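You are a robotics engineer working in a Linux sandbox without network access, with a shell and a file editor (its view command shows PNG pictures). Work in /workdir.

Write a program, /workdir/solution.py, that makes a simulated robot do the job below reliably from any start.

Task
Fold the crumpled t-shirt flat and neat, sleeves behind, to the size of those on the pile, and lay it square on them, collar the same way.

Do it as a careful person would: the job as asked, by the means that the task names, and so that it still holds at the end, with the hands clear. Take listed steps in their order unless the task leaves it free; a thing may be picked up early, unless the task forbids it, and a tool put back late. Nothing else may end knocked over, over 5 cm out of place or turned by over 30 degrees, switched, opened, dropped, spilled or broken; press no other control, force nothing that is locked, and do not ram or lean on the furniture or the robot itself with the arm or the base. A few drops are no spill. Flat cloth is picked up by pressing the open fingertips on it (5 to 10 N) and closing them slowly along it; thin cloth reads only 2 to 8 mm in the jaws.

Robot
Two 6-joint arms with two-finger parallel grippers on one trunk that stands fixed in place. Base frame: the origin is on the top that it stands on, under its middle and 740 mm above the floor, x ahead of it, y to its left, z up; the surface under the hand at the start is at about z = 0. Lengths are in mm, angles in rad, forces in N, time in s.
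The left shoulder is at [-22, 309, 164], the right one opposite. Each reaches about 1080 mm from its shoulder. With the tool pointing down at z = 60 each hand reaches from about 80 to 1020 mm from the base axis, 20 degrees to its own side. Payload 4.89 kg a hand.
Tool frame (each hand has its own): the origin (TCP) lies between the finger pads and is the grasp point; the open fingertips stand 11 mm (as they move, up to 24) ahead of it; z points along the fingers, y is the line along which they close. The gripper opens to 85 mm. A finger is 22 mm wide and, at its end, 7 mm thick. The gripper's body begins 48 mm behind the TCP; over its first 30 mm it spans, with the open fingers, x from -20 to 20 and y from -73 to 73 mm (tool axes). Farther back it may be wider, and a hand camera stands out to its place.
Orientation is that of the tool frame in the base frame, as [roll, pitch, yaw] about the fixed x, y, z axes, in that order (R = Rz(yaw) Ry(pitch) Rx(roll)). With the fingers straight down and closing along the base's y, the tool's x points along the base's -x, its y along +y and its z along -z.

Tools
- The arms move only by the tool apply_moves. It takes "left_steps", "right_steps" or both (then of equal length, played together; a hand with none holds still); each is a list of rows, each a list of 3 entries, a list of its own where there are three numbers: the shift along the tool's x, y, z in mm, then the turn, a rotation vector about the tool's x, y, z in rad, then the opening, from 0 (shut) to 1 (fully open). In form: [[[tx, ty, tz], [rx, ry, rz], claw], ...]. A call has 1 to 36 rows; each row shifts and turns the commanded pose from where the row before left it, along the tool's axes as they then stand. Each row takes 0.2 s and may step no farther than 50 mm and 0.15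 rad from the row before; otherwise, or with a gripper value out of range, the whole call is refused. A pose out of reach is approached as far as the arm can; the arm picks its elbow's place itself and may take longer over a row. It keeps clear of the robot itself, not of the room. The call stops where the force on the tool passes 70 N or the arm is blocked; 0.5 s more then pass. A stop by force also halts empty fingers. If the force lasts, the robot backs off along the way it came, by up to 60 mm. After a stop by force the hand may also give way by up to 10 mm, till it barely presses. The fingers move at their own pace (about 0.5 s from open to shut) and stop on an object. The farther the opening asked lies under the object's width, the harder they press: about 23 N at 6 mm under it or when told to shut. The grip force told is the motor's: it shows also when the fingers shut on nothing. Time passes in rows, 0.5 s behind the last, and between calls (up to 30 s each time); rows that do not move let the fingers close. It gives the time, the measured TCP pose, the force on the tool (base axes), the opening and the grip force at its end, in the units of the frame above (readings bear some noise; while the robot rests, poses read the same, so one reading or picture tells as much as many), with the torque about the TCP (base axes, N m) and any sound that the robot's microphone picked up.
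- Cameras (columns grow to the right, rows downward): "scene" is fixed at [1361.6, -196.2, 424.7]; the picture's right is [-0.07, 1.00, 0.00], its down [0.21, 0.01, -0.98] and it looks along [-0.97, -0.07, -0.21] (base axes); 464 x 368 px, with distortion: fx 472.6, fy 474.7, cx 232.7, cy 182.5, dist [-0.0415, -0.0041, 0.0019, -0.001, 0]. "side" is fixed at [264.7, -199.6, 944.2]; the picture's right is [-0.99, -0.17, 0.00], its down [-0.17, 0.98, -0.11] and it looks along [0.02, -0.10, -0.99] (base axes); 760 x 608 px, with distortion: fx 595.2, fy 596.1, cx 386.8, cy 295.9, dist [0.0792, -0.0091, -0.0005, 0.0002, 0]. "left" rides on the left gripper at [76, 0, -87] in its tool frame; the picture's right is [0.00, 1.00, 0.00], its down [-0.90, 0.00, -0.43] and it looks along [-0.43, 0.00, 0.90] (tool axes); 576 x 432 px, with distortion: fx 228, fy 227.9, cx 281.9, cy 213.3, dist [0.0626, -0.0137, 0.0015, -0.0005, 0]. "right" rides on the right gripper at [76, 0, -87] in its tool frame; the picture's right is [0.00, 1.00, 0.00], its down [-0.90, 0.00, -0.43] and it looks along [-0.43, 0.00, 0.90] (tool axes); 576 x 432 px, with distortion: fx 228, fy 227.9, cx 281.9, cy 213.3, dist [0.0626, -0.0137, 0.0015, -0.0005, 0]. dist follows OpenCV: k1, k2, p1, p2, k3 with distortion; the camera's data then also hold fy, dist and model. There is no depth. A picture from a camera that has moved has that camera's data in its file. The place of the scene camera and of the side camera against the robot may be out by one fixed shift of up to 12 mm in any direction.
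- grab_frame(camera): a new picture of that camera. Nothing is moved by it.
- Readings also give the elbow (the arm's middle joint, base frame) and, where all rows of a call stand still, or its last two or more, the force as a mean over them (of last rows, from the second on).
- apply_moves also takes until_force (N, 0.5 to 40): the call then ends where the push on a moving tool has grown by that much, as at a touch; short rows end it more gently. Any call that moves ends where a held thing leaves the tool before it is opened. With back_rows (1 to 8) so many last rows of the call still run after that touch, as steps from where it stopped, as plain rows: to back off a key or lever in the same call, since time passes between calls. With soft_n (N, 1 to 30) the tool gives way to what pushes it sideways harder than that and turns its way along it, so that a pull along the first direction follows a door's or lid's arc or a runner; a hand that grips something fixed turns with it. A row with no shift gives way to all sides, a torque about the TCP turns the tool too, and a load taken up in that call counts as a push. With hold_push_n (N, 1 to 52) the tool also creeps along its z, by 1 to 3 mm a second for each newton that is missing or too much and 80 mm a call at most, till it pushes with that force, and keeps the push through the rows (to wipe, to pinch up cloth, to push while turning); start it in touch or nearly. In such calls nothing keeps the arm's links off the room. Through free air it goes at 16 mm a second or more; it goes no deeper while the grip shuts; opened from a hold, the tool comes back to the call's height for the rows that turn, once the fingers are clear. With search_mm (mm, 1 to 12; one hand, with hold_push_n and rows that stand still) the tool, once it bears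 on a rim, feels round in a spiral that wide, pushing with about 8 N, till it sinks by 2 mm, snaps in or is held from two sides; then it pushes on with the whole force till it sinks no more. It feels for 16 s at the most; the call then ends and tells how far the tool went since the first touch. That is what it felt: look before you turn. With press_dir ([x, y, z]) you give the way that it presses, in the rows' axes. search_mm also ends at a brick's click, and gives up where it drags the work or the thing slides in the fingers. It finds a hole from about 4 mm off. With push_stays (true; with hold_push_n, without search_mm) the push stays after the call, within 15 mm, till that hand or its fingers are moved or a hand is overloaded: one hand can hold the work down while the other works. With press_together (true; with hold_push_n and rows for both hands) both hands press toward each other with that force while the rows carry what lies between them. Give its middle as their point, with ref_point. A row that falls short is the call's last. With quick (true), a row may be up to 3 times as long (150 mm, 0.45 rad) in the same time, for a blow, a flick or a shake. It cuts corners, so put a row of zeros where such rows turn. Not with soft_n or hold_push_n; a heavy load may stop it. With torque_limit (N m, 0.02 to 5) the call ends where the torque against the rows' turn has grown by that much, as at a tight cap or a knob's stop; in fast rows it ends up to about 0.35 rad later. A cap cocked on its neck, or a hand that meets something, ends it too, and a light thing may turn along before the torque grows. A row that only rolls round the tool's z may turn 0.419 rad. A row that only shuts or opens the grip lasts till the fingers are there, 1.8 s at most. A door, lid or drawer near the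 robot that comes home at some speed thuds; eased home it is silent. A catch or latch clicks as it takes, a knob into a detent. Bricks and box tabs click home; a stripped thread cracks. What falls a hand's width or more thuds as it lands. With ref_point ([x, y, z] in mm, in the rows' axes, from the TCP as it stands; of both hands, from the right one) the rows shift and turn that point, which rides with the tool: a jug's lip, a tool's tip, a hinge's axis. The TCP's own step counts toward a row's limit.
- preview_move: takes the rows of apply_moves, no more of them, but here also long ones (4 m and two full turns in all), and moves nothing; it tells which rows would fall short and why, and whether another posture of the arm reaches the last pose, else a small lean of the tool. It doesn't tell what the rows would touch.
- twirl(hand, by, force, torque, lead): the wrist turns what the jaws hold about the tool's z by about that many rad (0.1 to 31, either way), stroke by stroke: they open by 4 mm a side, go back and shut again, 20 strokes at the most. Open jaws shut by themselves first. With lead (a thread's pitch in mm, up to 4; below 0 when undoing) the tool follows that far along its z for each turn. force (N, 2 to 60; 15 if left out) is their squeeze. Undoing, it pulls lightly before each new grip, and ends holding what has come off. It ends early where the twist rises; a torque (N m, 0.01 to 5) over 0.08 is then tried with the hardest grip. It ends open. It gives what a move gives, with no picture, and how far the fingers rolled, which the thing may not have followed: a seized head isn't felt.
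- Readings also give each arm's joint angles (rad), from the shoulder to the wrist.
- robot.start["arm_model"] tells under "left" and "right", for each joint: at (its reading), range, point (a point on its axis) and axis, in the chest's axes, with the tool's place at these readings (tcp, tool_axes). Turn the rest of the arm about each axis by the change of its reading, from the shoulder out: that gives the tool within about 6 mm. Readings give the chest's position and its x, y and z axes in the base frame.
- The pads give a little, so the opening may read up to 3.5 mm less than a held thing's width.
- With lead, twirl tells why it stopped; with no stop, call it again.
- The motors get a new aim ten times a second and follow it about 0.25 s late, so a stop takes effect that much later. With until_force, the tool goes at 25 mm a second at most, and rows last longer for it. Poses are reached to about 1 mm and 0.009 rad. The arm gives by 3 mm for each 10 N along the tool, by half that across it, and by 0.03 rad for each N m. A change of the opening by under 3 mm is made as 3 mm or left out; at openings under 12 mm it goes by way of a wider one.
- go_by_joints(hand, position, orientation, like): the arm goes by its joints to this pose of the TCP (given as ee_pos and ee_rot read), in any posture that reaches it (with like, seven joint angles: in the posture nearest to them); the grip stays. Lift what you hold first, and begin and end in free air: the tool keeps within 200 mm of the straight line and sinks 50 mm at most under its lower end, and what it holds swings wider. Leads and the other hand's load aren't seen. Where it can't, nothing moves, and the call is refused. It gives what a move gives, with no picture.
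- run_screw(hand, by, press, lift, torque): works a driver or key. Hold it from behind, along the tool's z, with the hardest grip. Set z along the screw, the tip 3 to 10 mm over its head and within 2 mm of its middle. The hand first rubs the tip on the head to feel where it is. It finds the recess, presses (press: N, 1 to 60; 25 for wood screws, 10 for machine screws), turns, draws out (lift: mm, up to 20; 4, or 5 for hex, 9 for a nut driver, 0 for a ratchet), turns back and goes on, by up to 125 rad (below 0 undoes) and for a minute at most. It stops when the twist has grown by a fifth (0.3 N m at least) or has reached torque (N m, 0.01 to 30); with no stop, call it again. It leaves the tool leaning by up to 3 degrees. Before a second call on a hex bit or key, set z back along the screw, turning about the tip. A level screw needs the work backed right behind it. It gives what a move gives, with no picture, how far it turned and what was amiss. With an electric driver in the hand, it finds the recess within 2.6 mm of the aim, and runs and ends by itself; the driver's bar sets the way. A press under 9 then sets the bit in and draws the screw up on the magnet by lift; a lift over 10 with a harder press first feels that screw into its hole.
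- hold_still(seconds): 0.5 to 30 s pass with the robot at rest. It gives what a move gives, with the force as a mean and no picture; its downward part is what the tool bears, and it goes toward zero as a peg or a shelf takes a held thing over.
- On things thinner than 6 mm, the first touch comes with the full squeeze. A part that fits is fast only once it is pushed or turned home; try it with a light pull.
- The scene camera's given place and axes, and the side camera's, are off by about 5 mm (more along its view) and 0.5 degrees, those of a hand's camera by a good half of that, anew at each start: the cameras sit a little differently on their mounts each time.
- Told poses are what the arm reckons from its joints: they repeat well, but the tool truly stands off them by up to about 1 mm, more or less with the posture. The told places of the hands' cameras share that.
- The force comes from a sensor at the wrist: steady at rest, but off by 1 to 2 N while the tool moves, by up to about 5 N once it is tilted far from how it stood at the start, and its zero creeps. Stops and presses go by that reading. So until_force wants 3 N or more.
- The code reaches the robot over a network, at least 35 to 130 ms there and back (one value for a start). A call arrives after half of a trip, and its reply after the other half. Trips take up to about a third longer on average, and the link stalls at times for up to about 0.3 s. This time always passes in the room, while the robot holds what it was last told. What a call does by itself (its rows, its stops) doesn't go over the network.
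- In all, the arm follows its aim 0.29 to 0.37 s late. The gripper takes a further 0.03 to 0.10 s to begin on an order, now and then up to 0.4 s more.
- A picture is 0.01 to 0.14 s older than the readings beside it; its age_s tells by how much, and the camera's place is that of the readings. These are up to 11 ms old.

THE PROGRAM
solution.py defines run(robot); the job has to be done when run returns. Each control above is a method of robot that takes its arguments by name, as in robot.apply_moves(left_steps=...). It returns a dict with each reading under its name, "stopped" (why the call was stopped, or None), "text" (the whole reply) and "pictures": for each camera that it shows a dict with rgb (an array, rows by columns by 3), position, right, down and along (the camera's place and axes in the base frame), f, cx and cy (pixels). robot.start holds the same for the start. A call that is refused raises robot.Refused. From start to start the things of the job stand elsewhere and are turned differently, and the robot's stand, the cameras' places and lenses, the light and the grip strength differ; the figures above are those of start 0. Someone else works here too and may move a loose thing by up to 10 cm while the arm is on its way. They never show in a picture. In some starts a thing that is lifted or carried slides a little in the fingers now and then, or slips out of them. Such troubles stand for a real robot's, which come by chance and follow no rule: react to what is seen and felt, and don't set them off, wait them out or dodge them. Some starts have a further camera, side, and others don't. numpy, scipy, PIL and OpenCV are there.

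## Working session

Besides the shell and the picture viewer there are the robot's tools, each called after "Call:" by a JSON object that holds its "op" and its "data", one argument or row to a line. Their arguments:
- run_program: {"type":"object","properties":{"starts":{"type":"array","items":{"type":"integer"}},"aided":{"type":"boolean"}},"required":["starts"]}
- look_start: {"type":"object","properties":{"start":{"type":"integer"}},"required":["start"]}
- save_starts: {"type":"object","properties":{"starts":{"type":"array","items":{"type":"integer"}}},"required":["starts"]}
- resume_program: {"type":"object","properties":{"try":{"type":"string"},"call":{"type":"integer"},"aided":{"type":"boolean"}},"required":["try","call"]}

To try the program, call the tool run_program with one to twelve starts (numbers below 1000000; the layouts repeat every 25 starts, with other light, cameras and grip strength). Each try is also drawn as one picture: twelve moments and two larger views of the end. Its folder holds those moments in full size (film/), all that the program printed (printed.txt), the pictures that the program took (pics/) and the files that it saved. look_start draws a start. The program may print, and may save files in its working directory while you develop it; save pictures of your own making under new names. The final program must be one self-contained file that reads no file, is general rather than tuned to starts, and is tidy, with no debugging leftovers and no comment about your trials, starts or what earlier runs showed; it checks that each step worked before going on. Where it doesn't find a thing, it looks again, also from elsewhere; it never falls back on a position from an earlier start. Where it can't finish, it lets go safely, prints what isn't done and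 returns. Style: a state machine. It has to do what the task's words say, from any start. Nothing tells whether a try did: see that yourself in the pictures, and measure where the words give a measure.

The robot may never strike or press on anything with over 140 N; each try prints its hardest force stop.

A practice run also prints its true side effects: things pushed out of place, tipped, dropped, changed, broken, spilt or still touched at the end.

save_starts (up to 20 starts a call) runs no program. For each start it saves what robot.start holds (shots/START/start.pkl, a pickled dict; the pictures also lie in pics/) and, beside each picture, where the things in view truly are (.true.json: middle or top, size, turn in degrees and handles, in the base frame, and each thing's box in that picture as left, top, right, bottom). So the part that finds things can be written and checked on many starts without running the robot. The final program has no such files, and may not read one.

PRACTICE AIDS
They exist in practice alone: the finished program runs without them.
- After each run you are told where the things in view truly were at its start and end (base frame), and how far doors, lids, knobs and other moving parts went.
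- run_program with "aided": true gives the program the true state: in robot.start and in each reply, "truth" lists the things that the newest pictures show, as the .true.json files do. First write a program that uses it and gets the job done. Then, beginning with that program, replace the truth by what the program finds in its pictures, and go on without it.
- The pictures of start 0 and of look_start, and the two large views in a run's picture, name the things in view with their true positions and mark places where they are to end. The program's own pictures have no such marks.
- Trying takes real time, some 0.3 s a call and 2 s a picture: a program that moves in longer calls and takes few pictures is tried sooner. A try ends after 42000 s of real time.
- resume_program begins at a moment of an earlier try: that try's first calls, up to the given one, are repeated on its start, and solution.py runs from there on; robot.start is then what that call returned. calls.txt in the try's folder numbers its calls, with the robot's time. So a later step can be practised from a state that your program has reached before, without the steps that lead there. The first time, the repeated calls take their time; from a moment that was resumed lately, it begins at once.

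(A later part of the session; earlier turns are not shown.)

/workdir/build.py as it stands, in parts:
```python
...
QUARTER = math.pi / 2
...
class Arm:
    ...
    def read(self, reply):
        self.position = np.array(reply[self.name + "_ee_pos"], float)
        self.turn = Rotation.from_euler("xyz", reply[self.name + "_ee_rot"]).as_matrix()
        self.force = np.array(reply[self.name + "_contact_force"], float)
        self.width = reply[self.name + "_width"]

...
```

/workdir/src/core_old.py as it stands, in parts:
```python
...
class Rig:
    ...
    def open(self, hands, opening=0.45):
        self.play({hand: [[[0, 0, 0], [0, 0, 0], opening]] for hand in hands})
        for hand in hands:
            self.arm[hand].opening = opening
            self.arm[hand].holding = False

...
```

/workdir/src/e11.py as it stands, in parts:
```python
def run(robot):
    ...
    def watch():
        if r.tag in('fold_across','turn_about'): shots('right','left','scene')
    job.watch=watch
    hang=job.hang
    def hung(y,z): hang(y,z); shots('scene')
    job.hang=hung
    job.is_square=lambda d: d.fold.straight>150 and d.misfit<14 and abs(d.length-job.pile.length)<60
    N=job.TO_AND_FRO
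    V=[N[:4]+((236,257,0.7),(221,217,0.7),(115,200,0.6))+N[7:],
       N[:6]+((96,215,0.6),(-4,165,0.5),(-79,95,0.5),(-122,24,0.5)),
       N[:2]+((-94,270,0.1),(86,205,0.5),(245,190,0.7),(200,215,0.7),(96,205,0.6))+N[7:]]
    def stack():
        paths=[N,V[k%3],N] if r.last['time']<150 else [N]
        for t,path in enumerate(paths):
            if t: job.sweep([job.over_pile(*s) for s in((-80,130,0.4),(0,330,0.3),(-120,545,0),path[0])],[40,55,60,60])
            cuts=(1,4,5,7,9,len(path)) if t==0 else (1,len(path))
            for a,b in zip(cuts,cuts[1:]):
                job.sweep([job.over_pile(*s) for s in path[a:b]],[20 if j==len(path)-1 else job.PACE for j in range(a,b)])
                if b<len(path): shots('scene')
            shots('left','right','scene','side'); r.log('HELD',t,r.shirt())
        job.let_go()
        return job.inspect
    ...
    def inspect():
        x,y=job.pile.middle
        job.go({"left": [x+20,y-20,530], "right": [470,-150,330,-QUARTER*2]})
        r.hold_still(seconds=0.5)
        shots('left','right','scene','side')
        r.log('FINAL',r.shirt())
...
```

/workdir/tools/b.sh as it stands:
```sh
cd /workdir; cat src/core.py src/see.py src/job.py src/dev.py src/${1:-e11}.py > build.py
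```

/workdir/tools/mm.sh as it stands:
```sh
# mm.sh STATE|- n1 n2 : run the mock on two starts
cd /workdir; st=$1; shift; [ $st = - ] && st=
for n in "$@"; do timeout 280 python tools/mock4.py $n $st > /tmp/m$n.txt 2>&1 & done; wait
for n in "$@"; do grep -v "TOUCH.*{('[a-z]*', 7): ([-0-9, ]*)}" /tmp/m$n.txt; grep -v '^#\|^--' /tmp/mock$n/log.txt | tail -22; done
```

```bash
cd /workdir; python - <<'E'
s=open('src/e11.py').read()
s=s.replace('[470,-150,330,-QUARTER*2]','[470,-150,330,QUARTER]')
s=s.replace('((236,257,0.7),(221,217,0.7),(115,200,0.6))','((231,257,0.62),(216,217,0.62),(115,200,0.6))')
s=s.replace('(245,190,0.7),(200,215,0.7)','(235,195,0.62),(195,215,0.65)')
s=s.replace('((-80,130,0.4),(0,330,0.3),(-120,545,0),path[0])','((-80,130,0.4),(-30,300,0.3),(-150,500,0.1),path[0])')
open('src/e11.py','w').write(s)
E
sh tools/b.sh; cat tools/mock4.py | head -150; ls /tmp/mock*/
```

```text
"""Stand-in for the robot: kinematics, clearances and the small cloth model, with pictures."""
import sys; sys.path.insert(0,'/workdir/tools/cl'); sys.path.insert(0,'/workdir/tools')
from cloth import Cloth,sheet,cross
import pickle,json,os,numpy as np,importlib.util,cv2,math,time
from kin import Kin
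from scipy.spatial.transform import Rotation as Rot
def nrm(v): return v/np.linalg.norm(v)
def heap(n,centre,kw):
    f=f'/tmp/heap{n}.pkl'
    if os.path.exists(f): return pickle.load(open(f,'rb'))
    rng=np.random.default_rng(n); c=Cloth(**kw); c.edge=5000
    a=rng.uniform(-.4,.4)+math.pi/2; c.place(np.array(centre)-330*np.array([math.cos(a),math.sin(a)]),a,True)
    C=np.array(centre)
    for u,v in((150,600),(-150,100),(-190,520),(250,200)):
        p=c.at(u,v); c.pinch('L',p,0.,36,1); c.wait(0.3); q=C+(p[:2]-C)*0.3
        c.move({'L':(*q,25)},500); c.release(); c.wait(0.1)
    c.wait(0.3); c.x[:,:2]+=C-c.x[:,:2].mean(0); c.edge=550.; pickle.dump(c,open(f,'wb')); return c
class Mock:
    class Refused(Exception): pass
    def __init__(s,n,m):
        d=pickle.load(open(f'/workdir/shots/{n%40}/start.pkl','rb')); s.start=d; s.m=m; s.n=0; s.k=n%4
        d['truth']=json.load(open(f'/workdir/shots/{n%40}/pics/000_side.true.json'))['things']
        s.K={h:Kin(d['arm_model'][h],np.array(d['chest position'])) for h in('left','right')}
        s.q={h:s.K[h].at.copy() for h in s.K}; s.p={h:np.array(d[h+'_ee_pos']) for h in s.K}; s.R={h:Rot.from_euler('xyz',d[h+'_ee_rot']).as_matrix() for h in s.K}
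        s.w={h:85. for h in s.K}; s.t=0; s.arms={h:m.Arm(h,d) for h in s.K}
        t=[t for t in d['truth'] if 'neck' in t][0]
        s.c=heap(n,t['centre'][:2],dict(Lg=(14,11)[n%2],mut=(0.5,0.45)[n%2])); s.pile=np.array([161,244 if n%40%25 in(9,20) else 294.]); s.f={h:np.zeros(3) for h in s.K}
        s.c.boxes=[(165,533,s.pile[1]-141,s.pile[1]+141,38)]; s.uv={}; s.rest=0
    def rep(s,stopped=None):
        r={'stopped':stopped,'text':'','time':round(s.t,1),'pictures':{}}
        for h in s.K:
            r[h+'_ee_pos']=s.p[h].round(1).tolist(); r[h+'_ee_rot']=Rot.from_matrix(s.R[h]).as_euler('xyz').tolist()
            q=s.q[h]; r[h+'_joint angles']=[q[0],q[1],0,*q[2:]]; r[h+'_contact_force']=s.f[h].tolist(); r[h+'_width']=s.w[h]
        return r
    def target(s,h):
        p=s.m.pose_of(s.p[h],s.R[h],s.c.grips[h]['pose'][3]); p[:3]+=24*s.R[h][:,2]; p[2]=max(p[2],2); return p
    def apply_moves(s,**kw):
        k=3 if kw.get('quick') else 1; c=s.c
        ns=[len(kw[h+'_steps']) for h in s.K if h+'_steps' in kw]; assert len(set(ns))==1 and 1<=ns[0]<=36
        s.t+=0.2*ns[0]+0.8+(1 if 'hold_push_n' in kw else 0)
        bad={h:[] for h in s.K}; near=(999,); pole=(999,); back=(999,); stopped=None; touch={}; freed=False; low=(999,)
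        for i in range(ns[0]):
            for h in s.K:
                if h+'_steps' not in kw: continue
                d,rv,o=kw[h+'_steps'][i]
                assert np.linalg.norm(d)<=50*k+1e-6 and np.linalg.norm(rv)<=0.15*k and 0<=o<=1,(d,rv,o)
                s.p[h]=s.p[h]+s.R[h]@d; s.R[h]=s.R[h]@Rot.from_rotvec(rv).as_matrix()
                if o>0:
                    s.w[h]=round(o*85,1)
                    if h in c.grips: c.release(h); freed=True
                elif 'hold_push_n' in kw:
                    s.p[h]=s.p[h]+s.R[h][:,2]*(s.p[h][2]/-s.R[h][2,2]-25); tip=s.p[h]+24*s.R[h][:,2]; p=s.m.pose_of(s.p[h],s.R[h],0.)
                    if s.dev.tag=='draw_out' and s.n==0:
                        s.n=1; c.place((0,0),2.2,True); c.x[:,:2]+=tip[:2]-c.at(222,520+s.k*25)[:2]; c.x[:,0]=np.minimum(c.x[:,0],9999); c.edge=900.; s.late=1
                    try: g=c.pinch(h,tip,p[3],kw[h+'_steps'][0][2]*85); s.w[h]=2.9*len(g); s.uv[h]=np.array(g[0]); print('  pinch',round(s.t),s.dev.tag,h,tip[:2].round(),g)
                    except IndexError: s.w[h]=0.; print('  MISS',s.dev.tag,h,tip.round())
                s.q[h],e=s.K[h].ik(s.p[h],s.R[h],s.q[h])
                W=s.p[h]-242*s.R[h][:,2]; rr=np.linalg.norm((W-s.K[h].pt[0])[:2])
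                if e>2 or rr<np.interp(s.p[h][2],[300,600],[258,170]) or abs(np.sin(s.q[h][4]))<0.25: bad[h].append((s.p[h].round().tolist(),round(e),round(rr),s.q[h].round(2).tolist()))
                if 'until_force' in kw and s.p[h][2]<59: stopped='touch'; s.p[h][2]=49
            if c.grips and any(h+'_steps' in kw for h in c.grips) and 'hold_push_n' not in kw: c.move({h:s.target(h) for h in c.grips},T=0.2)
            if os.environ.get('FILM')==s.dev.tag and c.grips and i%int(os.environ.get('STEP',4))==0: c.snap(*os.environ.get('VIEWS','side,top').split(','),label=f'{i}',size=330,span=700)
            r=s.rep()
            for a in s.arms.values(): a.read(r)
            L={h:a.limbs() for h,a in s.arms.items()}
            cl=round(s.m.clearance(L['left'],L['right']))
            if cl<min(35,near[0]): near=(cl,i,s.p['left'].round().tolist(),s.p['right'].round().tolist(),min((round(s.m.clearance([a],[b])),j,k) for j,a in enumerate(L['left']) for k,b in enumerate(L['right'])),[s.m.pose_of(s.p[h],s.R[h],0)[3:].round(2).tolist() for h in L])
            for h in L:
                pole=min(pole,(round(s.m.clearance(L[h],[(np.array([0,0,0.]),np.array([0,0,60.]),45),(np.array([-60,0,105.]),np.array([45,0,105.]),33),(np.array([0,0,100.]),np.array([-120,0,800.]),18)])),h,s.p[h].round().tolist()))
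                back=min(back,(round(min(min(a[0],b[0])-r for a,b,r in L[h])),h,s.p[h].round().tolist()))
                for j,(a,b,rad) in enumerate(L[h][:9]):
                    e=b-a; t=np.clip((c.x-a)@e/(e@e),0,1); dd=(np.linalg.norm(c.x-a-t[:,None]*e,axis=1)-rad).min()
                    if dd<touch.get((h,j),(0,))[0]: touch[h,j]=(round(dd),i)
                for j,(a,b,rad) in enumerate(L[h][3:10]):
                    for q in(a,b):
                        if q[0]<560: low=min(low,(round(q[2]-rad-(38 if abs(q[0]-349)<200 and abs(q[1]-s.pile[1])<160 else 0)),h,j+3,i))
            if stopped: break
        if s.p['right'][2]>700: c.edge=550.
        if c.grips or freed: c.wait(0.7 if not freed else 1.0)
        s.f={h:np.zeros(3) for h in s.K}
        if len(c.grips)==2:
            A,B=s.p['left'][:2],s.p['right'][:2]; T=max(0,np.linalg.norm(A-B)-np.linalg.norm(s.uv['left']-s.uv['right'])+30)*0.12; u=np.r_[nrm(A-B),0]; s.f={'left':-T*u,'right':T*u}
        for h in s.K:
            if bad[h]: print('  REACH',round(s.t),s.dev.tag,h,len(bad[h]),bad[h][0],bad[h][-1])
        if near[0]<35: print('  ARMS',round(s.t),s.dev.tag,near)
        if back[0]<-238: print('  BACK',round(s.t),s.dev.tag,back)
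        if pole[0]<25: print('  POLE',round(s.t),s.dev.tag,pole)
        if low[0]<12: print('  LOW',round(s.t),s.dev.tag,low)
        if touch: print('  TOUCH',round(s.t),s.dev.tag,touch)
        if freed or(c.grips and ns[0]>8 and 'hold_push_n' not in kw): c.snap('top' if freed else 'front',label=s.dev.tag,centre=(350,-100,200),span=1200,size=330)
        return s.rep(stopped)
    def grab_frame(s,camera):
        p=dict(s.start['pictures'][camera]); c=s.c
        if os.environ.get('CLEAN') and s.dev.tag=='take_hem' and camera=='left':
            k=s.k; s.c=n=Cloth(Lg=(14,11,17,14)[k],mu=(.7,.7,.7,.45)[k],mut=(.5,.5,.5,.45)[k],seed=k); n.boxes,n.film,n.t=c.boxes,c.film,c.t; c=n; c.place((450-660,-170),0.,False)
        if camera in s.K:
            R=s.R[camera]; p['position']=s.p[camera]+R@[76,0,-87]; p['right']=R@[0,1,0]; p['down']=R@[-.903,0,-.43]; p['along']=R@[-.43,0,.903]; p['dist']=np.zeros(5)
            fy=p.get('fy',p['f']); v,u=np.mgrid[:432,:576]; ray=((u-p['cx'])/p['f'])[...,None]*p['right']+((v-p['cy'])/fy)[...,None]*p['down']+p['along']
            def px(P): return np.round((np.asarray(P)[...,::-1]+[1200,400])/2).astype('i4')
            tex=np.full((700,1100,3),(205,198,178),'u1'); tex[475:]=(120,125,128)
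            pl=np.zeros((700,1100),'u1'); cv2.fillPoly(pl,[px(s.pile+s.m.Outline(272,358).corners[:,::-1]+[6,0])],1)
            def hit(z):
                P=p['position']-ray*((p['position'][2]-z)/np.minimum(ray[...,2:],-1e-3)); return ((P[...,1]+1200)/2).astype('f4'),((P[...,0]+400)/2).astype('f4')
            im=cv2.remap(tex,*hit(0),1,borderValue=(120,125,128)); im[cv2.remap(pl,*hit(29),0)>0]=(58,92,145)
            loc=(c.x-p['position'])@np.array([p['right'],p['down'],p['along']]).T; Z=np.maximum(loc[:,2],1)
            P=np.c_[loc[:,0]/Z*p['f']+p['cx'],loc[:,1]/Z*fy+p['cy'],1/Z]; zb=np.zeros((432,576))
            X=c.x[c.T]; n=cross(X[:,1]-X[:,0],X[:,2]-X[:,0]); n/=np.linalg.norm(n,axis=1)[:,None]+1e-9; f=np.einsum('ij,ij->i',n,p['position']-X[:,0])
            lit=0.6+0.45*np.abs(n@[0.3,-0.25,0.92]); tab=(ray[...,2]<0)&(hit(0)[1]<475)
            for t,(a,b,d) in enumerate(P[c.T]):
                if max(a[2],b[2],d[2])>1/30: continue
                lo=np.maximum(np.floor(np.minimum(np.minimum(a,b),d)[:2]).astype(int),0); hi=np.minimum(np.ceil(np.maximum(np.maximum(a,b),d)[:2]).astype(int)+1,[576,432])
                den=(b[0]-a[0])*(d[1]-a[1])-(d[0]-a[0])*(b[1]-a[1])
                if abs(den)<1e-6 or (hi<=lo).any(): continue
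                yy,xx=np.mgrid[lo[1]:hi[1],lo[0]:hi[0]]; w1=((xx-a[0])*(d[1]-a[1])-(d[0]-a[0])*(yy-a[1]))/den; w2=((b[0]-a[0])*(yy-a[1])-(xx-a[0])*(b[1]-a[1]))/den
                z=a[2]+w1*(b[2]-a[2])+w2*(d[2]-a[2]); m=(w1>=0)&(w2>=0)&(w1+w2<=1)&(z>zb[yy,xx])
                if X[t,:,2].max()<-5: m&=~tab[yy,xx]
                U=c.uv[c.T[t]]; uv=U[0]+w1[m][:,None]*(U[1]-U[0])+w2[m][:,None]*(U[2]-U[0]); col=np.tile(np.array((58,92,145.))*lit[t],(len(uv),1))
                if f[t]<0:
                    col[(abs(uv[:,0]+60)<40)&(abs(uv[:,1]-189)<12)]=(200,200,200)
                    col[abs(np.hypot(uv[:,0]/84,(uv[:,1]-5)/90)-1)<0.02]*=0.85
                zb[yy[m],xx[m]]=z[m]; im[yy[m],xx[m]]=np.clip(col,0,255)
            p['rgb']=im
        r=s.rep(); r['pictures']={camera:p}
        t=dict([t for t in s.start['truth'] if 'neck' in t][0]); at=lambda u,v:c.at(u,v).round().tolist()
        t={'centre':t['centre'],'lies_open':0,'own_corners':[at(-236,660),at(236,660),at(365,185),at(-365,185)],'neck':at(0,17),'box':[c.x.min(0).round().tolist(),c.x.max(0).round().tolist()]}; r['truth']=[t]; return r
    def preview_move(s,**kw): return {'text':'every row is in reach'}
    def hold_still(s,seconds): s.t+=seconds; s.c.wait(min(seconds,1)); return s.rep()
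def load(f='/workdir/build.py'):
    spec=importlib.util.spec_from_file_location('solution',f); m=importlib.util.module_from_spec(spec); sys.modules['solution']=m; spec.loader.exec_module(m); return m
if __name__=='__main__':
    m=load(); n=sys.argv[1]; d=f'/tmp/mock{n}'
    if len(sys.argv)>2:
        # resume from the saved beginning of a state
        r,saved=pickle.load(open(f'{d}/{sys.argv[2]}.st','rb')); r.m=m; r.c.film=[]
    else: os.system(f'rm -rf {d}; mkdir -p {d}'); r=Mock(int(n),m); saved=None
    os.chdir(d); r.dev=type('D',(),{'tag':''})
    init=m.DevRobot.__init__
    def new(self,robot): init(self,robot); robot.dev=self
    m.DevRobot.__init__=new
    def run(job,state=None):
        if saved:
            rob=job.rig.robot; job.__dict__.update(saved); job.rig.robot=rob; state=getattr(job,sys.argv[2]); rob.last.update(r.rep())
        state=state or job.find_pile
        while state:
            rob,dev=job.rig.robot,r.dev; job.rig.robot=r.m=r.dev=None
            pickle.dump((r,{k:v for k,v in job.__dict__.items() if not callable(v) and not k.isupper()}),open(f'{state.tag}.st','wb')); job.rig.robot,r.m,r.dev=rob,m,dev
            t=time.process_time()
            try: state=state()
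            except m.Stopped: state=job.recover
            print('>',round(r.t),getattr(state,'tag',None),flush=True)
/tmp/mock/:
log.txt
p001__left.pkl
p002_turn_packet_left.pkl
p003_turn_packet_right.pkl
p004_stack_right.pkl
p005_stack_left.pkl
p006_stack_scene.pkl
p007_stack_right.pkl
p008_stack_left.pkl
p009_stack_scene.pkl
p010_stack_right.pkl
p011_stack_left.pkl
p012_stack_scene.pkl
p013_inspect_left.pkl
p014_inspect_scene.pkl
v01.jpg

/tmp/mock0/:
draw_out.st
film.png
find_pile.st
fold_across.st
inspect.st
lay_by_hem.st
lay_rope.st
log.txt
p001_find_pile_left.pkl
p001_fold_across_right.pkl
p001_take_hem_left.pkl
p002_find_pile_right.pkl
p002_fold_across_left.pkl
p002_take_hem_right.pkl
p003_find_pile_left.pkl
p003_fold_across_scene.pkl
p003_lay_by_hem_scene.pkl
p003_take_waist_left.pkl
p004_fold_across_right.pkl
p004_survey_left.pkl
p004_take_side_left.pkl
p004_take_waist_left.pkl
p005_fold_across_left.pkl
p005_fold_across_scene.pkl
p005_survey_right.pkl
p005_take_side_left.pkl
p006_fold_across_right.pkl
p006_fold_across_scene.pkl
p006_take_tail_left.pkl
p006_turn_about_right.pkl
p007_fold_across_left.pkl
p007_survey_left.pkl
p007_take_side_left.pkl
p007_turn_about_left.pkl
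p008_fold_across_scene.pkl
p008_survey_right.pkl
p008_take_side_left.pkl
p008_turn_about_scene.pkl
p009_stack_right.pkl
p009_survey_left.pkl
p009_take_hem_left.pkl
p009_take_side_left.pkl
p010_stack_left.pkl
p010_survey_right.pkl
p010_take_hem_right.pkl
p010_take_side_left.pkl
p011_stack_scene.pkl
p011_survey_left.pkl
p011_turn_about_right.pkl
p012_inspect_left.pkl
p012_survey_right.pkl
p012_turn_about_left.pkl
p013_inspect_right.pkl
p013_take_tail_left.pkl
p013_turn_about_scene.pkl
p014_inspect_scene.pkl
p014_stack_scene.pkl
p014_survey_left.pkl
p015_stack_scene.pkl
p015_survey_right.pkl
p016_stack_scene.pkl
p016_take_tail_left.pkl
p017_stack_scene.pkl
p017_survey_left.pkl
p018_stack_left.pkl
p018_survey_right.pkl
p019_stack_right.pkl
p020_stack_scene.pkl
p021_stack_side.pkl
p022_stack_left.pkl
p023_stack_right.pkl
p024_stack_scene.pkl
p025_stack_side.pkl
p026_stack_left.pkl
p027_stack_right.pkl
p028_stack_scene.pkl
p029_stack_side.pkl
p030_inspect_left.pkl
p031_inspect_right.pkl
p032_inspect_scene.pkl
p033_inspect_side.pkl
show_hem.st
spread.st
stack.st
survey.st
take_hem.st
take_shoulders.st
take_side.st
take_tail.st
take_waist.st
turn_about.st
v01.jpg
v02.jpg
v03.jpg
v04.jpg
v05.jpg
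v06.jpg
v07.jpg
v08.jpg

/tmp/mock1/:
draw_out.st
film.png
find_pile.st
fold_across.st
inspect.st
lay_by_hem.st
lay_rope.st
log.txt
p001_find_pile_left.pkl
p001_fold_across_right.pkl
p001_take_hem_left.pkl
p002_find_pile_right.pkl
p002_fold_across_left.pkl
p002_take_hem_right.pkl
p003_find_pile_left.pkl
p003_fold_across_scene.pkl
p003_lay_by_hem_scene.pkl
p003_take_waist_left.pkl
p004_fold_across_right.pkl
p004_survey_left.pkl
p004_take_side_left.pkl
p004_take_waist_left.pkl
p005_fold_across_left.pkl
p005_fold_across_scene.pkl
p005_survey_right.pkl
p005_take_side_left.pkl
p006_fold_across_right.pkl
p006_fold_across_scene.pkl
p006_take_tail_left.pkl
p006_turn_about_right.pkl
p007_fold_across_left.pkl
p007_survey_left.pkl
p007_take_side_left.pkl
p007_turn_about_left.pkl
p008_fold_across_scene.pkl
p008_survey_right.pkl
p008_take_side_left.pkl
p008_turn_about_scene.pkl
p009_stack_right.pkl
p009_survey_left.pkl
p009_take_hem_left.pkl
p009_take_side_left.pkl
p010_stack_left.pkl
p010_survey_right.pkl
p010_take_hem_right.pkl
p010_take_side_left.pkl
p011_stack_scene.pkl
p011_take_waist_left.pkl
p011_turn_about_right.pkl
p012_fold_across_right.pkl
p012_inspect_left.pkl
p012_turn_about_left.pkl
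p013_fold_across_left.pkl
p013_inspect_right.pkl
p013_turn_about_scene.pkl
p014_fold_across_scene.pkl
p014_inspect_scene.pkl
p014_stack_scene.pkl
p015_stack_scene.pkl
p015_take_side_left.pkl
p016_stack_scene.pkl
p016_take_side_left.pkl
p017_stack_scene.pkl
p017_survey_left.pkl
p018_stack_left.pkl
p018_survey_right.pkl
p019_stack_right.pkl
p020_stack_scene.pkl
p021_stack_side.pkl
p022_stack_left.pkl
p023_stack_right.pkl
p024_stack_scene.pkl
p025_stack_side.pkl
p026_stack_left.pkl
p027_stack_right.pkl
p028_stack_scene.pkl
p029_stack_side.pkl
p030_inspect_left.pkl
p031_inspect_right.pkl
p032_inspect_scene.pkl
p033_inspect_side.pkl
show_hem.st
spread.st
stack.st
survey.st
take_hem.st
take_shoulders.st
take_side.st
take_tail.st
take_waist.st
turn_about.st
v01.jpg
v02.jpg
v03.jpg
v04.jpg
v05.jpg
v06.jpg
v07.jpg

/tmp/mock12/:
log.txt
p001_find_pile_left.pkl
p002_find_pile_right.pkl
p003_find_pile_left.pkl
p004_survey_left.pkl
p005_survey_right.pkl
p006_take_tail_left.pkl
p007_survey_left.pkl
p008_survey_right.pkl
p009_survey_left.pkl
p010_survey_right.pkl
p011_take_shoulders_left.pkl
p012_take_shoulders_right.pkl
p013_fold_across_left.pkl
p014_fold_across_right.pkl
p015_fold_across_right.pkl
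p016_fold_across_left.pkl
p017_fold_across_scene.pkl
p018_take_fold_left.pkl
p019_take_fold_left.pkl
p020_stack_right.pkl
p021_stack_left.pkl
p022_stack_scene.pkl
p023_stack_right.pkl
p024_stack_left.pkl
p025_stack_scene.pkl
p026_inspect_left.pkl
p027_inspect_scene.pkl
v01.jpg
v02.jpg
v03.jpg
v04.jpg
v05.jpg
v06.jpg
v07.jpg

/tmp/mock2/:
draw_out.st
film.png
find_pile.st
fold_across.st
inspect.st
lay_by_hem.st
lay_rope.st
log.txt
p001_find_pile_left.pkl
p001_fold_across_right.pkl
p001_take_hem_left.pkl
p002_find_pile_right.pkl
p002_fold_across_left.pkl
p002_take_hem_right.pkl
p003_find_pile_left.pkl
p003_fold_across_scene.pkl
p003_lay_by_hem_scene.pkl
p003_take_waist_left.pkl
p004_fold_across_right.pkl
p004_survey_left.pkl
p004_take_side_left.pkl
p004_take_waist_left.pkl
p005_fold_across_left.pkl
p005_fold_across_scene.pkl
p005_survey_right.pkl
p005_take_side_left.pkl
p006_fold_across_right.pkl
p006_fold_across_scene.pkl
p006_take_tail_left.pkl
p006_turn_about_right.pkl
p007_fold_across_left.pkl
p007_survey_left.pkl
p007_take_side_left.pkl
p007_turn_about_left.pkl
p008_fold_across_scene.pkl
p008_survey_right.pkl
p008_take_side_left.pkl
p008_turn_about_scene.pkl
p009_stack_right.pkl
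p009_survey_left.pkl
p009_take_hem_left.pkl
p009_take_side_left.pkl
p010_stack_left.pkl
p010_survey_right.pkl
p010_take_hem_right.pkl
p010_take_side_left.pkl
p011_stack_scene.pkl
p011_take_waist_left.pkl
p011_turn_about_right.pkl
p012_fold_across_right.pkl
p012_inspect_left.pkl
p012_turn_about_left.pkl
p013_fold_across_left.pkl
p013_inspect_right.pkl
p013_turn_about_scene.pkl
p014_fold_across_scene.pkl
p014_inspect_scene.pkl
p014_stack_scene.pkl
p015_stack_scene.pkl
p015_take_side_left.pkl
p016_stack_scene.pkl
p016_take_side_left.pkl
p017_stack_scene.pkl
p017_survey_left.pkl
p018_stack_left.pkl
p018_survey_right.pkl
p019_stack_right.pkl
p020_stack_scene.pkl
p021_stack_side.pkl
p022_stack_left.pkl
p023_stack_right.pkl
p024_stack_scene.pkl
p025_stack_side.pkl
p026_stack_left.pkl
p027_stack_right.pkl
p028_stack_scene.pkl
p029_stack_side.pkl
p030_inspect_left.pkl
p031_inspect_right.pkl
p032_inspect_scene.pkl
p033_inspect_side.pkl
show_hem.st
spread.st
stack.st
survey.st
take_hem.st
take_shoulders.st
take_side.st
take_tail.st
take_waist.st
turn_about.st
v01.jpg
v02.jpg
v03.jpg
v04.jpg
v05.jpg
v06.jpg
v07.jpg

/tmp/mock3/:
draw_out.st
film.png
find_pile.st
fold_across.st
inspect.st
lay_by_hem.st
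lay_rope.st
log.txt
p001_find_pile_left.pkl
p001_fold_across_right.pkl
p001_take_hem_left.pkl
p002_find_pile_right.pkl
p002_fold_across_left.pkl
p002_take_hem_right.pkl
p003_find_pile_left.pkl
p003_fold_across_scene.pkl
p003_lay_by_hem_scene.pkl
p003_take_waist_left.pkl
p004_fold_across_right.pkl
p004_survey_left.pkl
p004_take_side_left.pkl
p004_take_waist_left.pkl
p005_fold_across_left.pkl
p005_fold_across_scene.pkl
p005_survey_right.pkl
p005_take_side_left.pkl
p006_fold_across_right.pkl
p006_fold_across_scene.pkl
p006_take_tail_left.pkl
p006_turn_about_right.pkl
p007_fold_across_left.pkl
p007_survey_left.pkl
p007_take_side_left.pkl
p007_turn_about_left.pkl
p008_fold_across_scene.pkl
p008_survey_right.pkl
p008_take_side_left.pkl
p008_turn_about_scene.pkl
p009_stack_right.pkl
p009_survey_left.pkl
p009_take_hem_left.pkl
p009_take_side_left.pkl
p010_stack_left.pkl
p010_survey_right.pkl
p010_take_hem_right.pkl
p010_take_side_left.pkl
p011_stack_scene.pkl
p011_survey_left.pkl
p011_turn_about_right.pkl
p012_inspect_left.pkl
p012_survey_right.pkl
p012_turn_about_left.pkl
p013_inspect_right.pkl
p013_take_tail_left.pkl
p013_turn_about_scene.pkl
p014_inspect_scene.pkl
p014_stack_scene.pkl
p014_survey_left.pkl
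p015_stack_scene.pkl
p015_survey_right.pkl
p016_stack_scene.pkl
p016_take_tail_left.pkl
p017_stack_scene.pkl
p017_survey_left.pkl
p018_stack_left.pkl
p018_survey_right.pkl
p019_stack_right.pkl
p020_stack_scene.pkl
p021_stack_side.pkl
p022_stack_left.pkl
p023_stack_right.pkl
p024_stack_scene.pkl
p025_stack_side.pkl
p026_stack_left.pkl
p027_stack_right.pkl
p028_stack_scene.pkl
p029_stack_side.pkl
p030_inspect_left.pkl
p031_inspect_right.pkl
p032_inspect_scene.pkl
p033_inspect_side.pkl
show_hem.st
spread.st
stack.st
survey.st
take_hem.st
take_shoulders.st
take_side.st
take_tail.st
take_waist.st
turn_about.st
v01.jpg
v02.jpg
v03.jpg
v04.jpg
v05.jpg
v06.jpg
v07.jpg
v08.jpg

/tmp/mock9/:
log.txt
p001_find_pile_left.pkl
p002_find_pile_right.pkl
p003_find_pile_left.pkl
p004_survey_left.pkl
p005_survey_right.pkl
p006_take_tail_right.pkl
p007_survey_left.pkl
p008_survey_right.pkl
p009_take_tail_left.pkl
p010_survey_right.pkl
p011_survey_left.pkl
p012_survey_right.pkl
p013_survey_left.pkl
p014_survey_right.pkl
p015_fold_far_side_right.pkl
p016_fold_far_side_left.pkl
p017_fold_far_side_scene.pkl
p018_take_hem_left.pkl
p019_take_hem_right.pkl
p020_fold_across_left.pkl
p021_fold_across_right.pkl
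p022_fold_across_right.pkl
p023_fold_across_left.pkl
p024_fold_across_scene.pkl
p025_take_packet_left.pkl
p026_take_packet_left.pkl
p027_stack_right.pkl
p028_stack_left.pkl
p029_stack_scene.pkl
p030_stack_right.pkl
p031_stack_left.pkl
p032_stack_scene.pkl
p033_stack_right.pkl
p034_stack_left.pkl
p035_stack_scene.pkl
p036_inspect_left.pkl
p037_inspect_right.pkl
p038_inspect_scene.pkl
v01.jpg
v02.jpg
v03.jpg
v04.jpg
v05.jpg
v06.jpg
v07.jpg
v08.jpg
v09.jpg
v10.jpg
```

```bash
cd /workdir; CLEAN=1 sh tools/mm.sh stack 0 2 2>&1 | cut -c1-260
```

```text
  ARMS 131 stack (25, 3, [249.0, 479.0, 310.0], [503.0, 473.0, 308.0], (25, 7, 7), [[-0.0, -0.6, 0.72], [3.14, -0.0, 1.04]])
  ARMS 133 stack (27, 0, [249.0, 471.0, 291.0], [503.0, 466.0, 289.0], (27, 7, 7), [[-0.0, -0.58, 0.72], [3.14, 0.0, 1.01]])
  ARMS 148 stack (31, 19, [248.0, 454.0, 315.0], [500.0, 446.0, 310.0], (31, 7, 7), [[-0.0, -0.54, 0.57], [3.14, 0.14, 1.0]])
  ARMS 161 stack (25, 20, [249.0, 479.0, 310.0], [503.0, 473.0, 308.0], (25, 7, 7), [[-0.0, -0.6, 0.72], [3.14, -0.0, 1.04]])
> 163 inspect
> 166 None
start 0 sim time 166 real 66
Tue Dec 29 20:32:01 2026
layout 0
HELD 0 {'centre': [309.0, -197.0, 16.0], 'lies_open': 0, 'own_corners': [[245.0, 232.0, 42.0], [287.0, 322.0, 43.0], [381.0, 231.0, 40.0], [345.0, 347.0, 48.0]], 'neck': [190.0, 302.0, 40.0], 'box': [[169.0, 151.0, 20.0], [555.0, 437.0, 101.0]]}
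HELD 1 {'centre': [309.0, -197.0, 16.0], 'lies_open': 0, 'own_corners': [[243.0, 232.0, 44.0], [290.0, 347.0, 43.0], [387.0, 255.0, 40.0], [344.0, 348.0, 47.0]], 'neck': [193.0, 304.0, 40.0], 'box': [[170.0, 147.0, 30.0], [534.0, 446.0, 104.0]]}
HELD 2 {'centre': [309.0, -197.0, 16.0], 'lies_open': 0, 'own_corners': [[244.0, 232.0, 42.0], [292.0, 306.0, 44.0], [374.0, 214.0, 40.0], [347.0, 347.0, 48.0]], 'neck': [189.0, 301.0, 40.0], 'box': [[168.0, 150.0, 16.0], [556.0, 427.0, 99.0]]}
FINAL {'centre': [309.0, -197.0, 16.0], 'lies_open': 0, 'own_corners': [[246.0, 235.0, 43.0], [292.0, 306.0, 44.0], [374.0, 215.0, 40.0], [347.0, 347.0, 48.0]], 'neck': [189.0, 302.0, 40.0], 'box': [[168.0, 144.0, 16.0], [556.0, 427.0, 94.0]]}
Tue Dec 29 20:33:07 2026
  ARMS 132 stack (28, 3, [252.0, 480.0, 311.0], [503.0, 473.0, 308.0], (28, 7, 7), [[0.0, -0.6, 0.68], [-3.14, -0.0, 1.04]])
  ARMS 133 stack (29, 0, [251.0, 472.0, 291.0], [503.0, 466.0, 289.0], (29, 7, 7), [[0.0, -0.58, 0.68], [-3.14, -0.0, 1.01]])
  ARMS 149 stack (17, 25, [252.0, 474.0, 270.0], [503.0, 469.0, 269.0], (17, 7, 7), [[0.0, -0.6, 0.64], [-3.14, -0.0, 0.91]])
  ARMS 162 stack (28, 20, [252.0, 480.0, 311.0], [503.0, 473.0, 308.0], (28, 7, 7), [[0.0, -0.6, 0.68], [-3.14, -0.0, 1.04]])
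> 164 inspect
> 167 None
start 2 sim time 167 real 66
Tue Dec 29 20:32:01 2026
layout 2
HELD 0 {'centre': [289.0, -202.0, 16.0], 'lies_open': 0, 'own_corners': [[226.0, 230.0, 41.0], [244.0, 305.0, 40.0], [330.0, 213.0, 40.0], [342.0, 351.0, 55.0]], 'neck': [180.0, 296.0, 40.0], 'box': [[163.0, 153.0, 38.0], [524.0, 434.0, 89.0]]}
HELD 1 {'centre': [289.0, -202.0, 16.0], 'lies_open': 0, 'own_corners': [[225.0, 230.0, 42.0], [252.0, 286.0, 40.0], [345.0, 193.0, 40.0], [342.0, 352.0, 52.0]], 'neck': [179.0, 294.0, 40.0], 'box': [[161.0, 153.0, 36.0], [524.0, 424.0, 103.0]]}
HELD 2 {'centre': [289.0, -202.0, 16.0], 'lies_open': 0, 'own_corners': [[225.0, 230.0, 45.0], [251.0, 297.0, 40.0], [345.0, 207.0, 40.0], [343.0, 353.0, 52.0]], 'neck': [182.0, 298.0, 40.0], 'box': [[164.0, 153.0, 39.0], [525.0, 424.0, 89.0]]}
FINAL {'centre': [289.0, -202.0, 16.0], 'lies_open': 0, 'own_corners': [[225.0, 232.0, 42.0], [251.0, 297.0, 40.0], [345.0, 207.0, 40.0], [343.0, 353.0, 53.0]], 'neck': [182.0, 299.0, 40.0], 'box': [[164.0, 150.0, 39.0], [525.0, 424.0, 82.0]]}
Tue Dec 29 20:33:08 2026
```

```bash
cd /workdir; cp build.py solution.py
```

```text
(no output)
```

Call:
{"op": "run_program", "data": {
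  "starts": [63,64,65,66,67,68,69,70,71,72,73,74],
  "aided": true
}}

```text
start 63: the program ran to its end; ended at 100 s after 43 calls; force stops 0; side effects: none; picture: runs/022_start63/film.png
truly, at the start (base frame, mm): blue work t-shirt middle [284.0, -185.0, 16.0], its own corners (two of the hem, then the upper outer ends) [[322.0, -151.0, 36.0], [205.0, -114.0, 38.0], [228.0, -207.0, 35.0], [364.0, -178.0, 43.0]], the middle of its top edge [237.0, -310.0, 35.0], 30% lying open; folded blue t-shirt middle [347.0, 294.0, 29.0], turned 91.0 degrees; folded blue t-shirt middle [329.0, 289.0, 9.0], turned 89.0 degrees
truly, at the end (base frame, mm): blue work t-shirt middle [304.0, -303.0, 8.0], its own corners (two of the hem, then the upper outer ends) [[258.0, -402.0, 14.0], [595.0, -384.0, -39.0], [287.0, -446.0, 32.0], [324.0, -38.0, 10.0]], the middle of its top edge [142.0, -216.0, 10.0], 42% lying open

start 64: the program ran to its end; ended at 99 s after 46 calls; force stops 0; side effects: none; picture: runs/022_start64/film.png
truly, at the start (base frame, mm): blue work t-shirt middle [244.0, -181.0, 16.0], its own corners (two of the hem, then the upper outer ends) [[294.0, -177.0, 36.0], [223.0, -77.0, 38.0], [186.0, -165.0, 35.0], [313.0, -224.0, 43.0]], the middle of its top edge [131.0, -253.0, 35.0], 30% lying open
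truly, at the end (base frame, mm): blue work t-shirt middle [225.0, -449.0, 10.0], its own corners (two of the hem, then the upper outer ends) [[171.0, -31.0, 7.0], [500.0, -329.0, 2.0], [305.0, -803.0, 10.0], [195.0, -261.0, 36.0]], the middle of its top edge [257.0, -619.0, 9.0], 46% lying open

start 65: the program ran to its end; ended at 103 s after 46 calls; force stops 0; side effects: none; picture: runs/022_start65/film.png
truly, at the start (base frame, mm): blue work t-shirt middle [261.0, -191.0, 16.0], its own corners (two of the hem, then the upper outer ends) [[311.0, -187.0, 36.0], [240.0, -88.0, 38.0], [203.0, -175.0, 35.0], [330.0, -234.0, 43.0]], the middle of its top edge [149.0, -263.0, 35.0], 30% lying open
truly, at the end (base frame, mm): blue work t-shirt middle [276.0, -323.0, 6.0], its own corners (two of the hem, then the upper outer ends) [[117.0, -743.0, 4.0], [511.0, -502.0, 3.0], [345.0, -2.0, 1.0], [494.0, -392.0, 10.0]], the middle of its top edge [293.0, -71.0, 2.0], 53% lying open

start 66: the program ran to its end; ended at 78 s after 38 calls; force stops 0; side effects: none; picture: runs/022_start66/film.png
truly, at the start (base frame, mm): blue work t-shirt middle [275.0, -183.0, 16.0], its own corners (two of the hem, then the upper outer ends) [[324.0, -171.0, 36.0], [237.0, -85.0, 38.0], [215.0, -178.0, 35.0], [350.0, -214.0, 43.0]], the middle of its top edge [176.0, -273.0, 35.0], 30% lying open
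truly, at the end (base frame, mm): blue work t-shirt middle [410.0, -532.0, 43.0], its own corners (two of the hem, then the upper outer ends) [[357.0, -606.0, 5.0], [410.0, -537.0, 1.0], [385.0, -612.0, 7.0], [413.0, -553.0, 1.0]], the middle of its top edge [450.0, -604.0, 6.0], 12% lying open

start 67: the program ran to its end; ended at 56 s after 31 calls; force stops 0; side effects: work tee on the floor; picture: runs/022_start67/film.png
truly, at the start (base frame, mm): blue work t-shirt middle [286.0, -202.0, 16.0], its own corners (two of the hem, then the upper outer ends) [[322.0, -166.0, 36.0], [203.0, -137.0, 38.0], [232.0, -228.0, 35.0], [366.0, -190.0, 43.0]], the middle of its top edge [247.0, -330.0, 35.0], 29% lying open; folded blue t-shirt middle [347.0, 294.0, 29.0], turned 91.0 degrees
truly, at the end (base frame, mm): blue work t-shirt middle [613.0, 322.0, -727.0], its own corners (two of the hem, then the upper outer ends) [[459.0, 530.0, -728.0], [677.0, 549.0, -738.0], [691.0, 572.0, -718.0], [534.0, -12.0, -719.0]], the middle of its top edge [571.0, 260.0, -723.0], 38% lying open

start 68: the program ran to its end; ended at 90 s after 44 calls; force stops 0; side effects: none; picture: runs/022_start68/film.png
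truly, at the start (base frame, mm): blue work t-shirt middle [322.0, -139.0, 16.0], its own corners (two of the hem, then the upper outer ends) [[368.0, -119.0, 36.0], [267.0, -49.0, 38.0], [262.0, -145.0, 35.0], [401.0, -156.0, 43.0]], the middle of its top edge [241.0, -246.0, 35.0], 30% lying open
truly, at the end (base frame, mm): blue work t-shirt middle [309.0, -351.0, 8.0], its own corners (two of the hem, then the upper outer ends) [[237.0, -475.0, 2.0], [274.0, -35.0, 9.0], [292.0, -388.0, 1.0], [563.0, -505.0, -60.0]], the middle of its top edge [312.0, -566.0, 2.0], 42% lying open

start 69: the program ran to its end; ended at 118 s after 57 calls; force stops 0; side effects: none; picture: runs/022_start69/film.png
truly, at the start (base frame, mm): blue work t-shirt middle [305.0, -229.0, 16.0], its own corners (two of the hem, then the upper outer ends) [[349.0, -205.0, 36.0], [244.0, -144.0, 38.0], [246.0, -239.0, 35.0], [385.0, -240.0, 43.0]], the middle of its top edge [232.0, -341.0, 35.0], 30% lying open
truly, at the end (base frame, mm): blue work t-shirt middle [274.0, -470.0, 8.0], its own corners (two of the hem, then the upper outer ends) [[498.0, -299.0, 2.0], [149.0, -100.0, 3.0], [488.0, -416.0, 8.0], [348.0, -646.0, 34.0]], the middle of its top edge [293.0, -704.0, 2.0], 50% lying open

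start 70: the program ran to its end; ended at 124 s after 56 calls; force stops 0; side effects: work tee is still touched; picture: runs/022_start70/film.png
truly, at the start (base frame, mm): blue work t-shirt middle [340.0, -270.0, 16.0], its own corners (two of the hem, then the upper outer ends) [[385.0, -247.0, 36.0], [281.0, -183.0, 38.0], [281.0, -279.0, 35.0], [420.0, -283.0, 43.0]], the middle of its top edge [265.0, -381.0, 35.0], 29% lying open; folded blue t-shirt middle [347.0, 244.0, 29.0], turned 91.0 degrees; folded blue t-shirt middle [329.0, 239.0, 9.0], turned 89.0 degrees
truly, at the end (base frame, mm): blue work t-shirt middle [270.0, -569.0, 6.0], its own corners (two of the hem, then the upper outer ends) [[135.0, -163.0, 3.0], [480.0, -348.0, 13.0], [405.0, -876.0, 5.0], [467.0, -510.0, 4.0]], the middle of its top edge [273.0, -838.0, 6.0], 56% lying open

start 71: the program ran to its end; ended at 114 s after 54 calls; force stops 0; side effects: none; picture: runs/022_start71/film.png
truly, at the start (base frame, mm): blue work t-shirt middle [293.0, -207.0, 16.0], its own corners (two of the hem, then the upper outer ends) [[341.0, -190.0, 36.0], [246.0, -113.0, 38.0], [233.0, -208.0, 35.0], [371.0, -230.0, 43.0]], the middle of its top edge [204.0, -307.0, 35.0], 30% lying open
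truly, at the end (base frame, mm): blue work t-shirt middle [292.0, -199.0, 7.0], its own corners (two of the hem, then the upper outer ends) [[561.0, -247.0, 2.0], [451.0, 28.0, 5.0], [444.0, -48.0, 10.0], [194.0, -539.0, 1.0]], the middle of its top edge [392.0, -349.0, 2.0], 48% lying open

start 72: the program ran to its end; ended at 97 s after 46 calls; force stops 0; side effects: none; picture: runs/022_start72/film.png
truly, at the start (base frame, mm): blue work t-shirt middle [346.0, -225.0, 16.0], its own corners (two of the hem, then the upper outer ends) [[392.0, -203.0, 36.0], [290.0, -135.0, 38.0], [287.0, -231.0, 35.0], [426.0, -240.0, 43.0]], the middle of its top edge [267.0, -332.0, 35.0], 30% lying open
truly, at the end (base frame, mm): blue work t-shirt middle [274.0, -455.0, 5.0], its own corners (two of the hem, then the upper outer ends) [[172.0, -12.0, 4.0], [501.0, -319.0, 2.0], [302.0, -800.0, 1.0], [509.0, -390.0, 10.0]], the middle of its top edge [329.0, -700.0, 11.0], 56% lying open

start 73: the program ran to its end; ended at 117 s after 57 calls; force stops 0; side effects: none; picture: runs/022_start73/film.png
truly, at the start (base frame, mm): blue work t-shirt middle [313.0, -205.0, 16.0], its own corners (two of the hem, then the upper outer ends) [[358.0, -182.0, 36.0], [254.0, -118.0, 38.0], [254.0, -214.0, 35.0], [393.0, -217.0, 43.0]], the middle of its top edge [239.0, -316.0, 35.0], 29% lying open
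truly, at the end (base frame, mm): blue work t-shirt middle [321.0, -180.0, 6.0], its own corners (two of the hem, then the upper outer ends) [[569.0, 41.0, -81.0], [561.0, -417.0, -72.0], [196.0, -439.0, 20.0], [170.0, 37.0, 30.0]], the middle of its top edge [212.0, -178.0, 17.0], 56% lying open

start 74: the program ran to its end; ended at 116 s after 51 calls; force stops 0; side effects: none; picture: runs/022_start74/film.png
truly, at the start (base frame, mm): blue work t-shirt middle [260.0, -186.0, 16.0], its own corners (two of the hem, then the upper outer ends) [[298.0, -152.0, 36.0], [181.0, -116.0, 38.0], [204.0, -209.0, 35.0], [340.0, -178.0, 43.0]], the middle of its top edge [214.0, -311.0, 35.0], 30% lying open
truly, at the end (base frame, mm): blue work t-shirt middle [302.0, -448.0, 5.0], its own corners (two of the hem, then the upper outer ends) [[276.0, -725.0, 12.0], [500.0, -464.0, 1.0], [134.0, -74.0, 6.0], [565.0, -618.0, 5.0]], the middle of its top edge [449.0, -262.0, 2.0], 59% lying open
```

```bash
cd /workdir; for n in 63 64 65 66 67 68 69 70 71 72 73 74; do echo "== $n"; grep -v '^#\|^--\|halves\|pile\|2026' runs/022_start$n/log.txt | cut -c1-200; done
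```

```text
== 63
layout 13
   1 t=12.1 survey>draw_out
   2 t=42.3 take_tail>spread
   3 t=58.0 survey>draw_out mis 0.38 signs [   8. 2136.] over False right
   4 t=87.3 take_tail>spread
   5 t=100.1 survey>draw_out mis 0.74 signs 0 over False right
END Enough()
== 64
layout 14
   1 t=12.9 survey>draw_out
   2 t=43.5 take_tail>spread
   3 t=60.2 survey>draw_out mis 0.26 signs [   9. 1820.] over False right
   4 t=81.5 take_tail>spread
   5 t=98.2 survey>draw_out mis 0.57 signs 0 over False right
END Enough()
== 65
layout 15
   1 t=12.8 survey>draw_out
   2 t=37.6 take_tail>spread
   3 t=52.2 survey>draw_out mis 0.25 signs [  11. 2092.] over False left
   4 t=82.2 take_tail>spread
   5 t=102.5 survey>draw_out mis 0.23 signs [3. 0.] over True left
END Enough()
== 66
layout 16
   1 t=13.7 survey>draw_out
   2 t=39.2 take_tail>spread
   3 t=55.1 survey>draw_out mis 0.38 signs [  14. 2424.] over False right
   4 t=77.5 survey>draw_out
END Enough()
== 67
layout 17
   1 t=12.4 survey>draw_out
   2 t=41.7 take_tail>spread
END GiveUp('the shirt is not on the table')
== 68
layout 18
   1 t=14.3 survey>draw_out
   2 t=35.4 take_tail>spread
   3 t=51.4 survey>draw_out mis 0.31 signs [   8. 2228.] over False right
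   4 t=76.5 take_tail>spread
   5 t=89.8 survey>draw_out mis 0.58 signs 0 over False right
END Enough()
== 69
layout 19
   1 t=12.3 survey>draw_out
   2 t=36.9 take_tail>spread
   3 t=53.2 survey>draw_out mis 0.27 signs [  11. 2328.] over False right
   4 t=70.2 survey>draw_out
   5 t=99.8 take_tail>spread
   6 t=118.0 survey>draw_out mis 0.29 signs [7. 0.] over True right
END Enough()
== 70
layout 20
   1 t=12.5 survey>draw_out
   2 t=31.6 take_tail>spread
   3 t=48.6 survey>draw_out mis 0.37 signs [  12. 2196.] over False right
   4 t=79.9 take_tail>spread
   5 t=106.0 take_tail>spread
   6 t=123.4 survey>draw_out mis 0.35 signs [1. 0.] over True right
END Enough()
== 71
layout 21
   1 t=12.8 survey>draw_out
   2 t=37.8 take_tail>spread
   3 t=54.4 survey>draw_out mis 0.26 signs [   7. 2092.] over False left
   4 t=71.9 survey>draw_out
   5 t=99.0 take_tail>spread
   6 t=113.2 survey>draw_out mis 0.36 signs [2. 0.] over True left
END Enough()
== 72
layout 22
   1 t=12.5 survey>draw_out
   2 t=38.1 take_tail>spread
   3 t=54.6 survey>draw_out mis 0.31 signs [  10. 2232.] over False right
   4 t=81.7 take_tail>spread
   5 t=96.9 survey>draw_out mis 0.18 signs [  10. 1720.] over False left
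END Enough()
== 73
layout 23
   1 t=12.2 survey>draw_out
   2 t=34.8 take_tail>spread
   3 t=52.5 survey>draw_out mis 0.23 signs [  14. 2088.] over False right
   4 t=78.2 take_tail>spread
   5 t=92.7 survey>take_shoulders mis 0.43 signs [   4. 1724.] over False right
   6 t=114.6 take_hem>survey w 481 st 28 at [ 357. -184.] 0.0
   7 t=117.3 survey>draw_out
END Enough()
== 74
layout 24
   1 t=12.0 survey>draw_out
   2 t=37.6 take_tail>spread
   3 t=51.8 survey>draw_out mis 0.34 signs [3. 0.] over True right
   4 t=82.2 take_tail>spread
   5 t=98.6 survey>take_shoulders mis 0.23 signs 0 over False right
   6 t=115.8 survey>draw_out mis 0.22 signs [4. 0.] over True right
END Enough()
```

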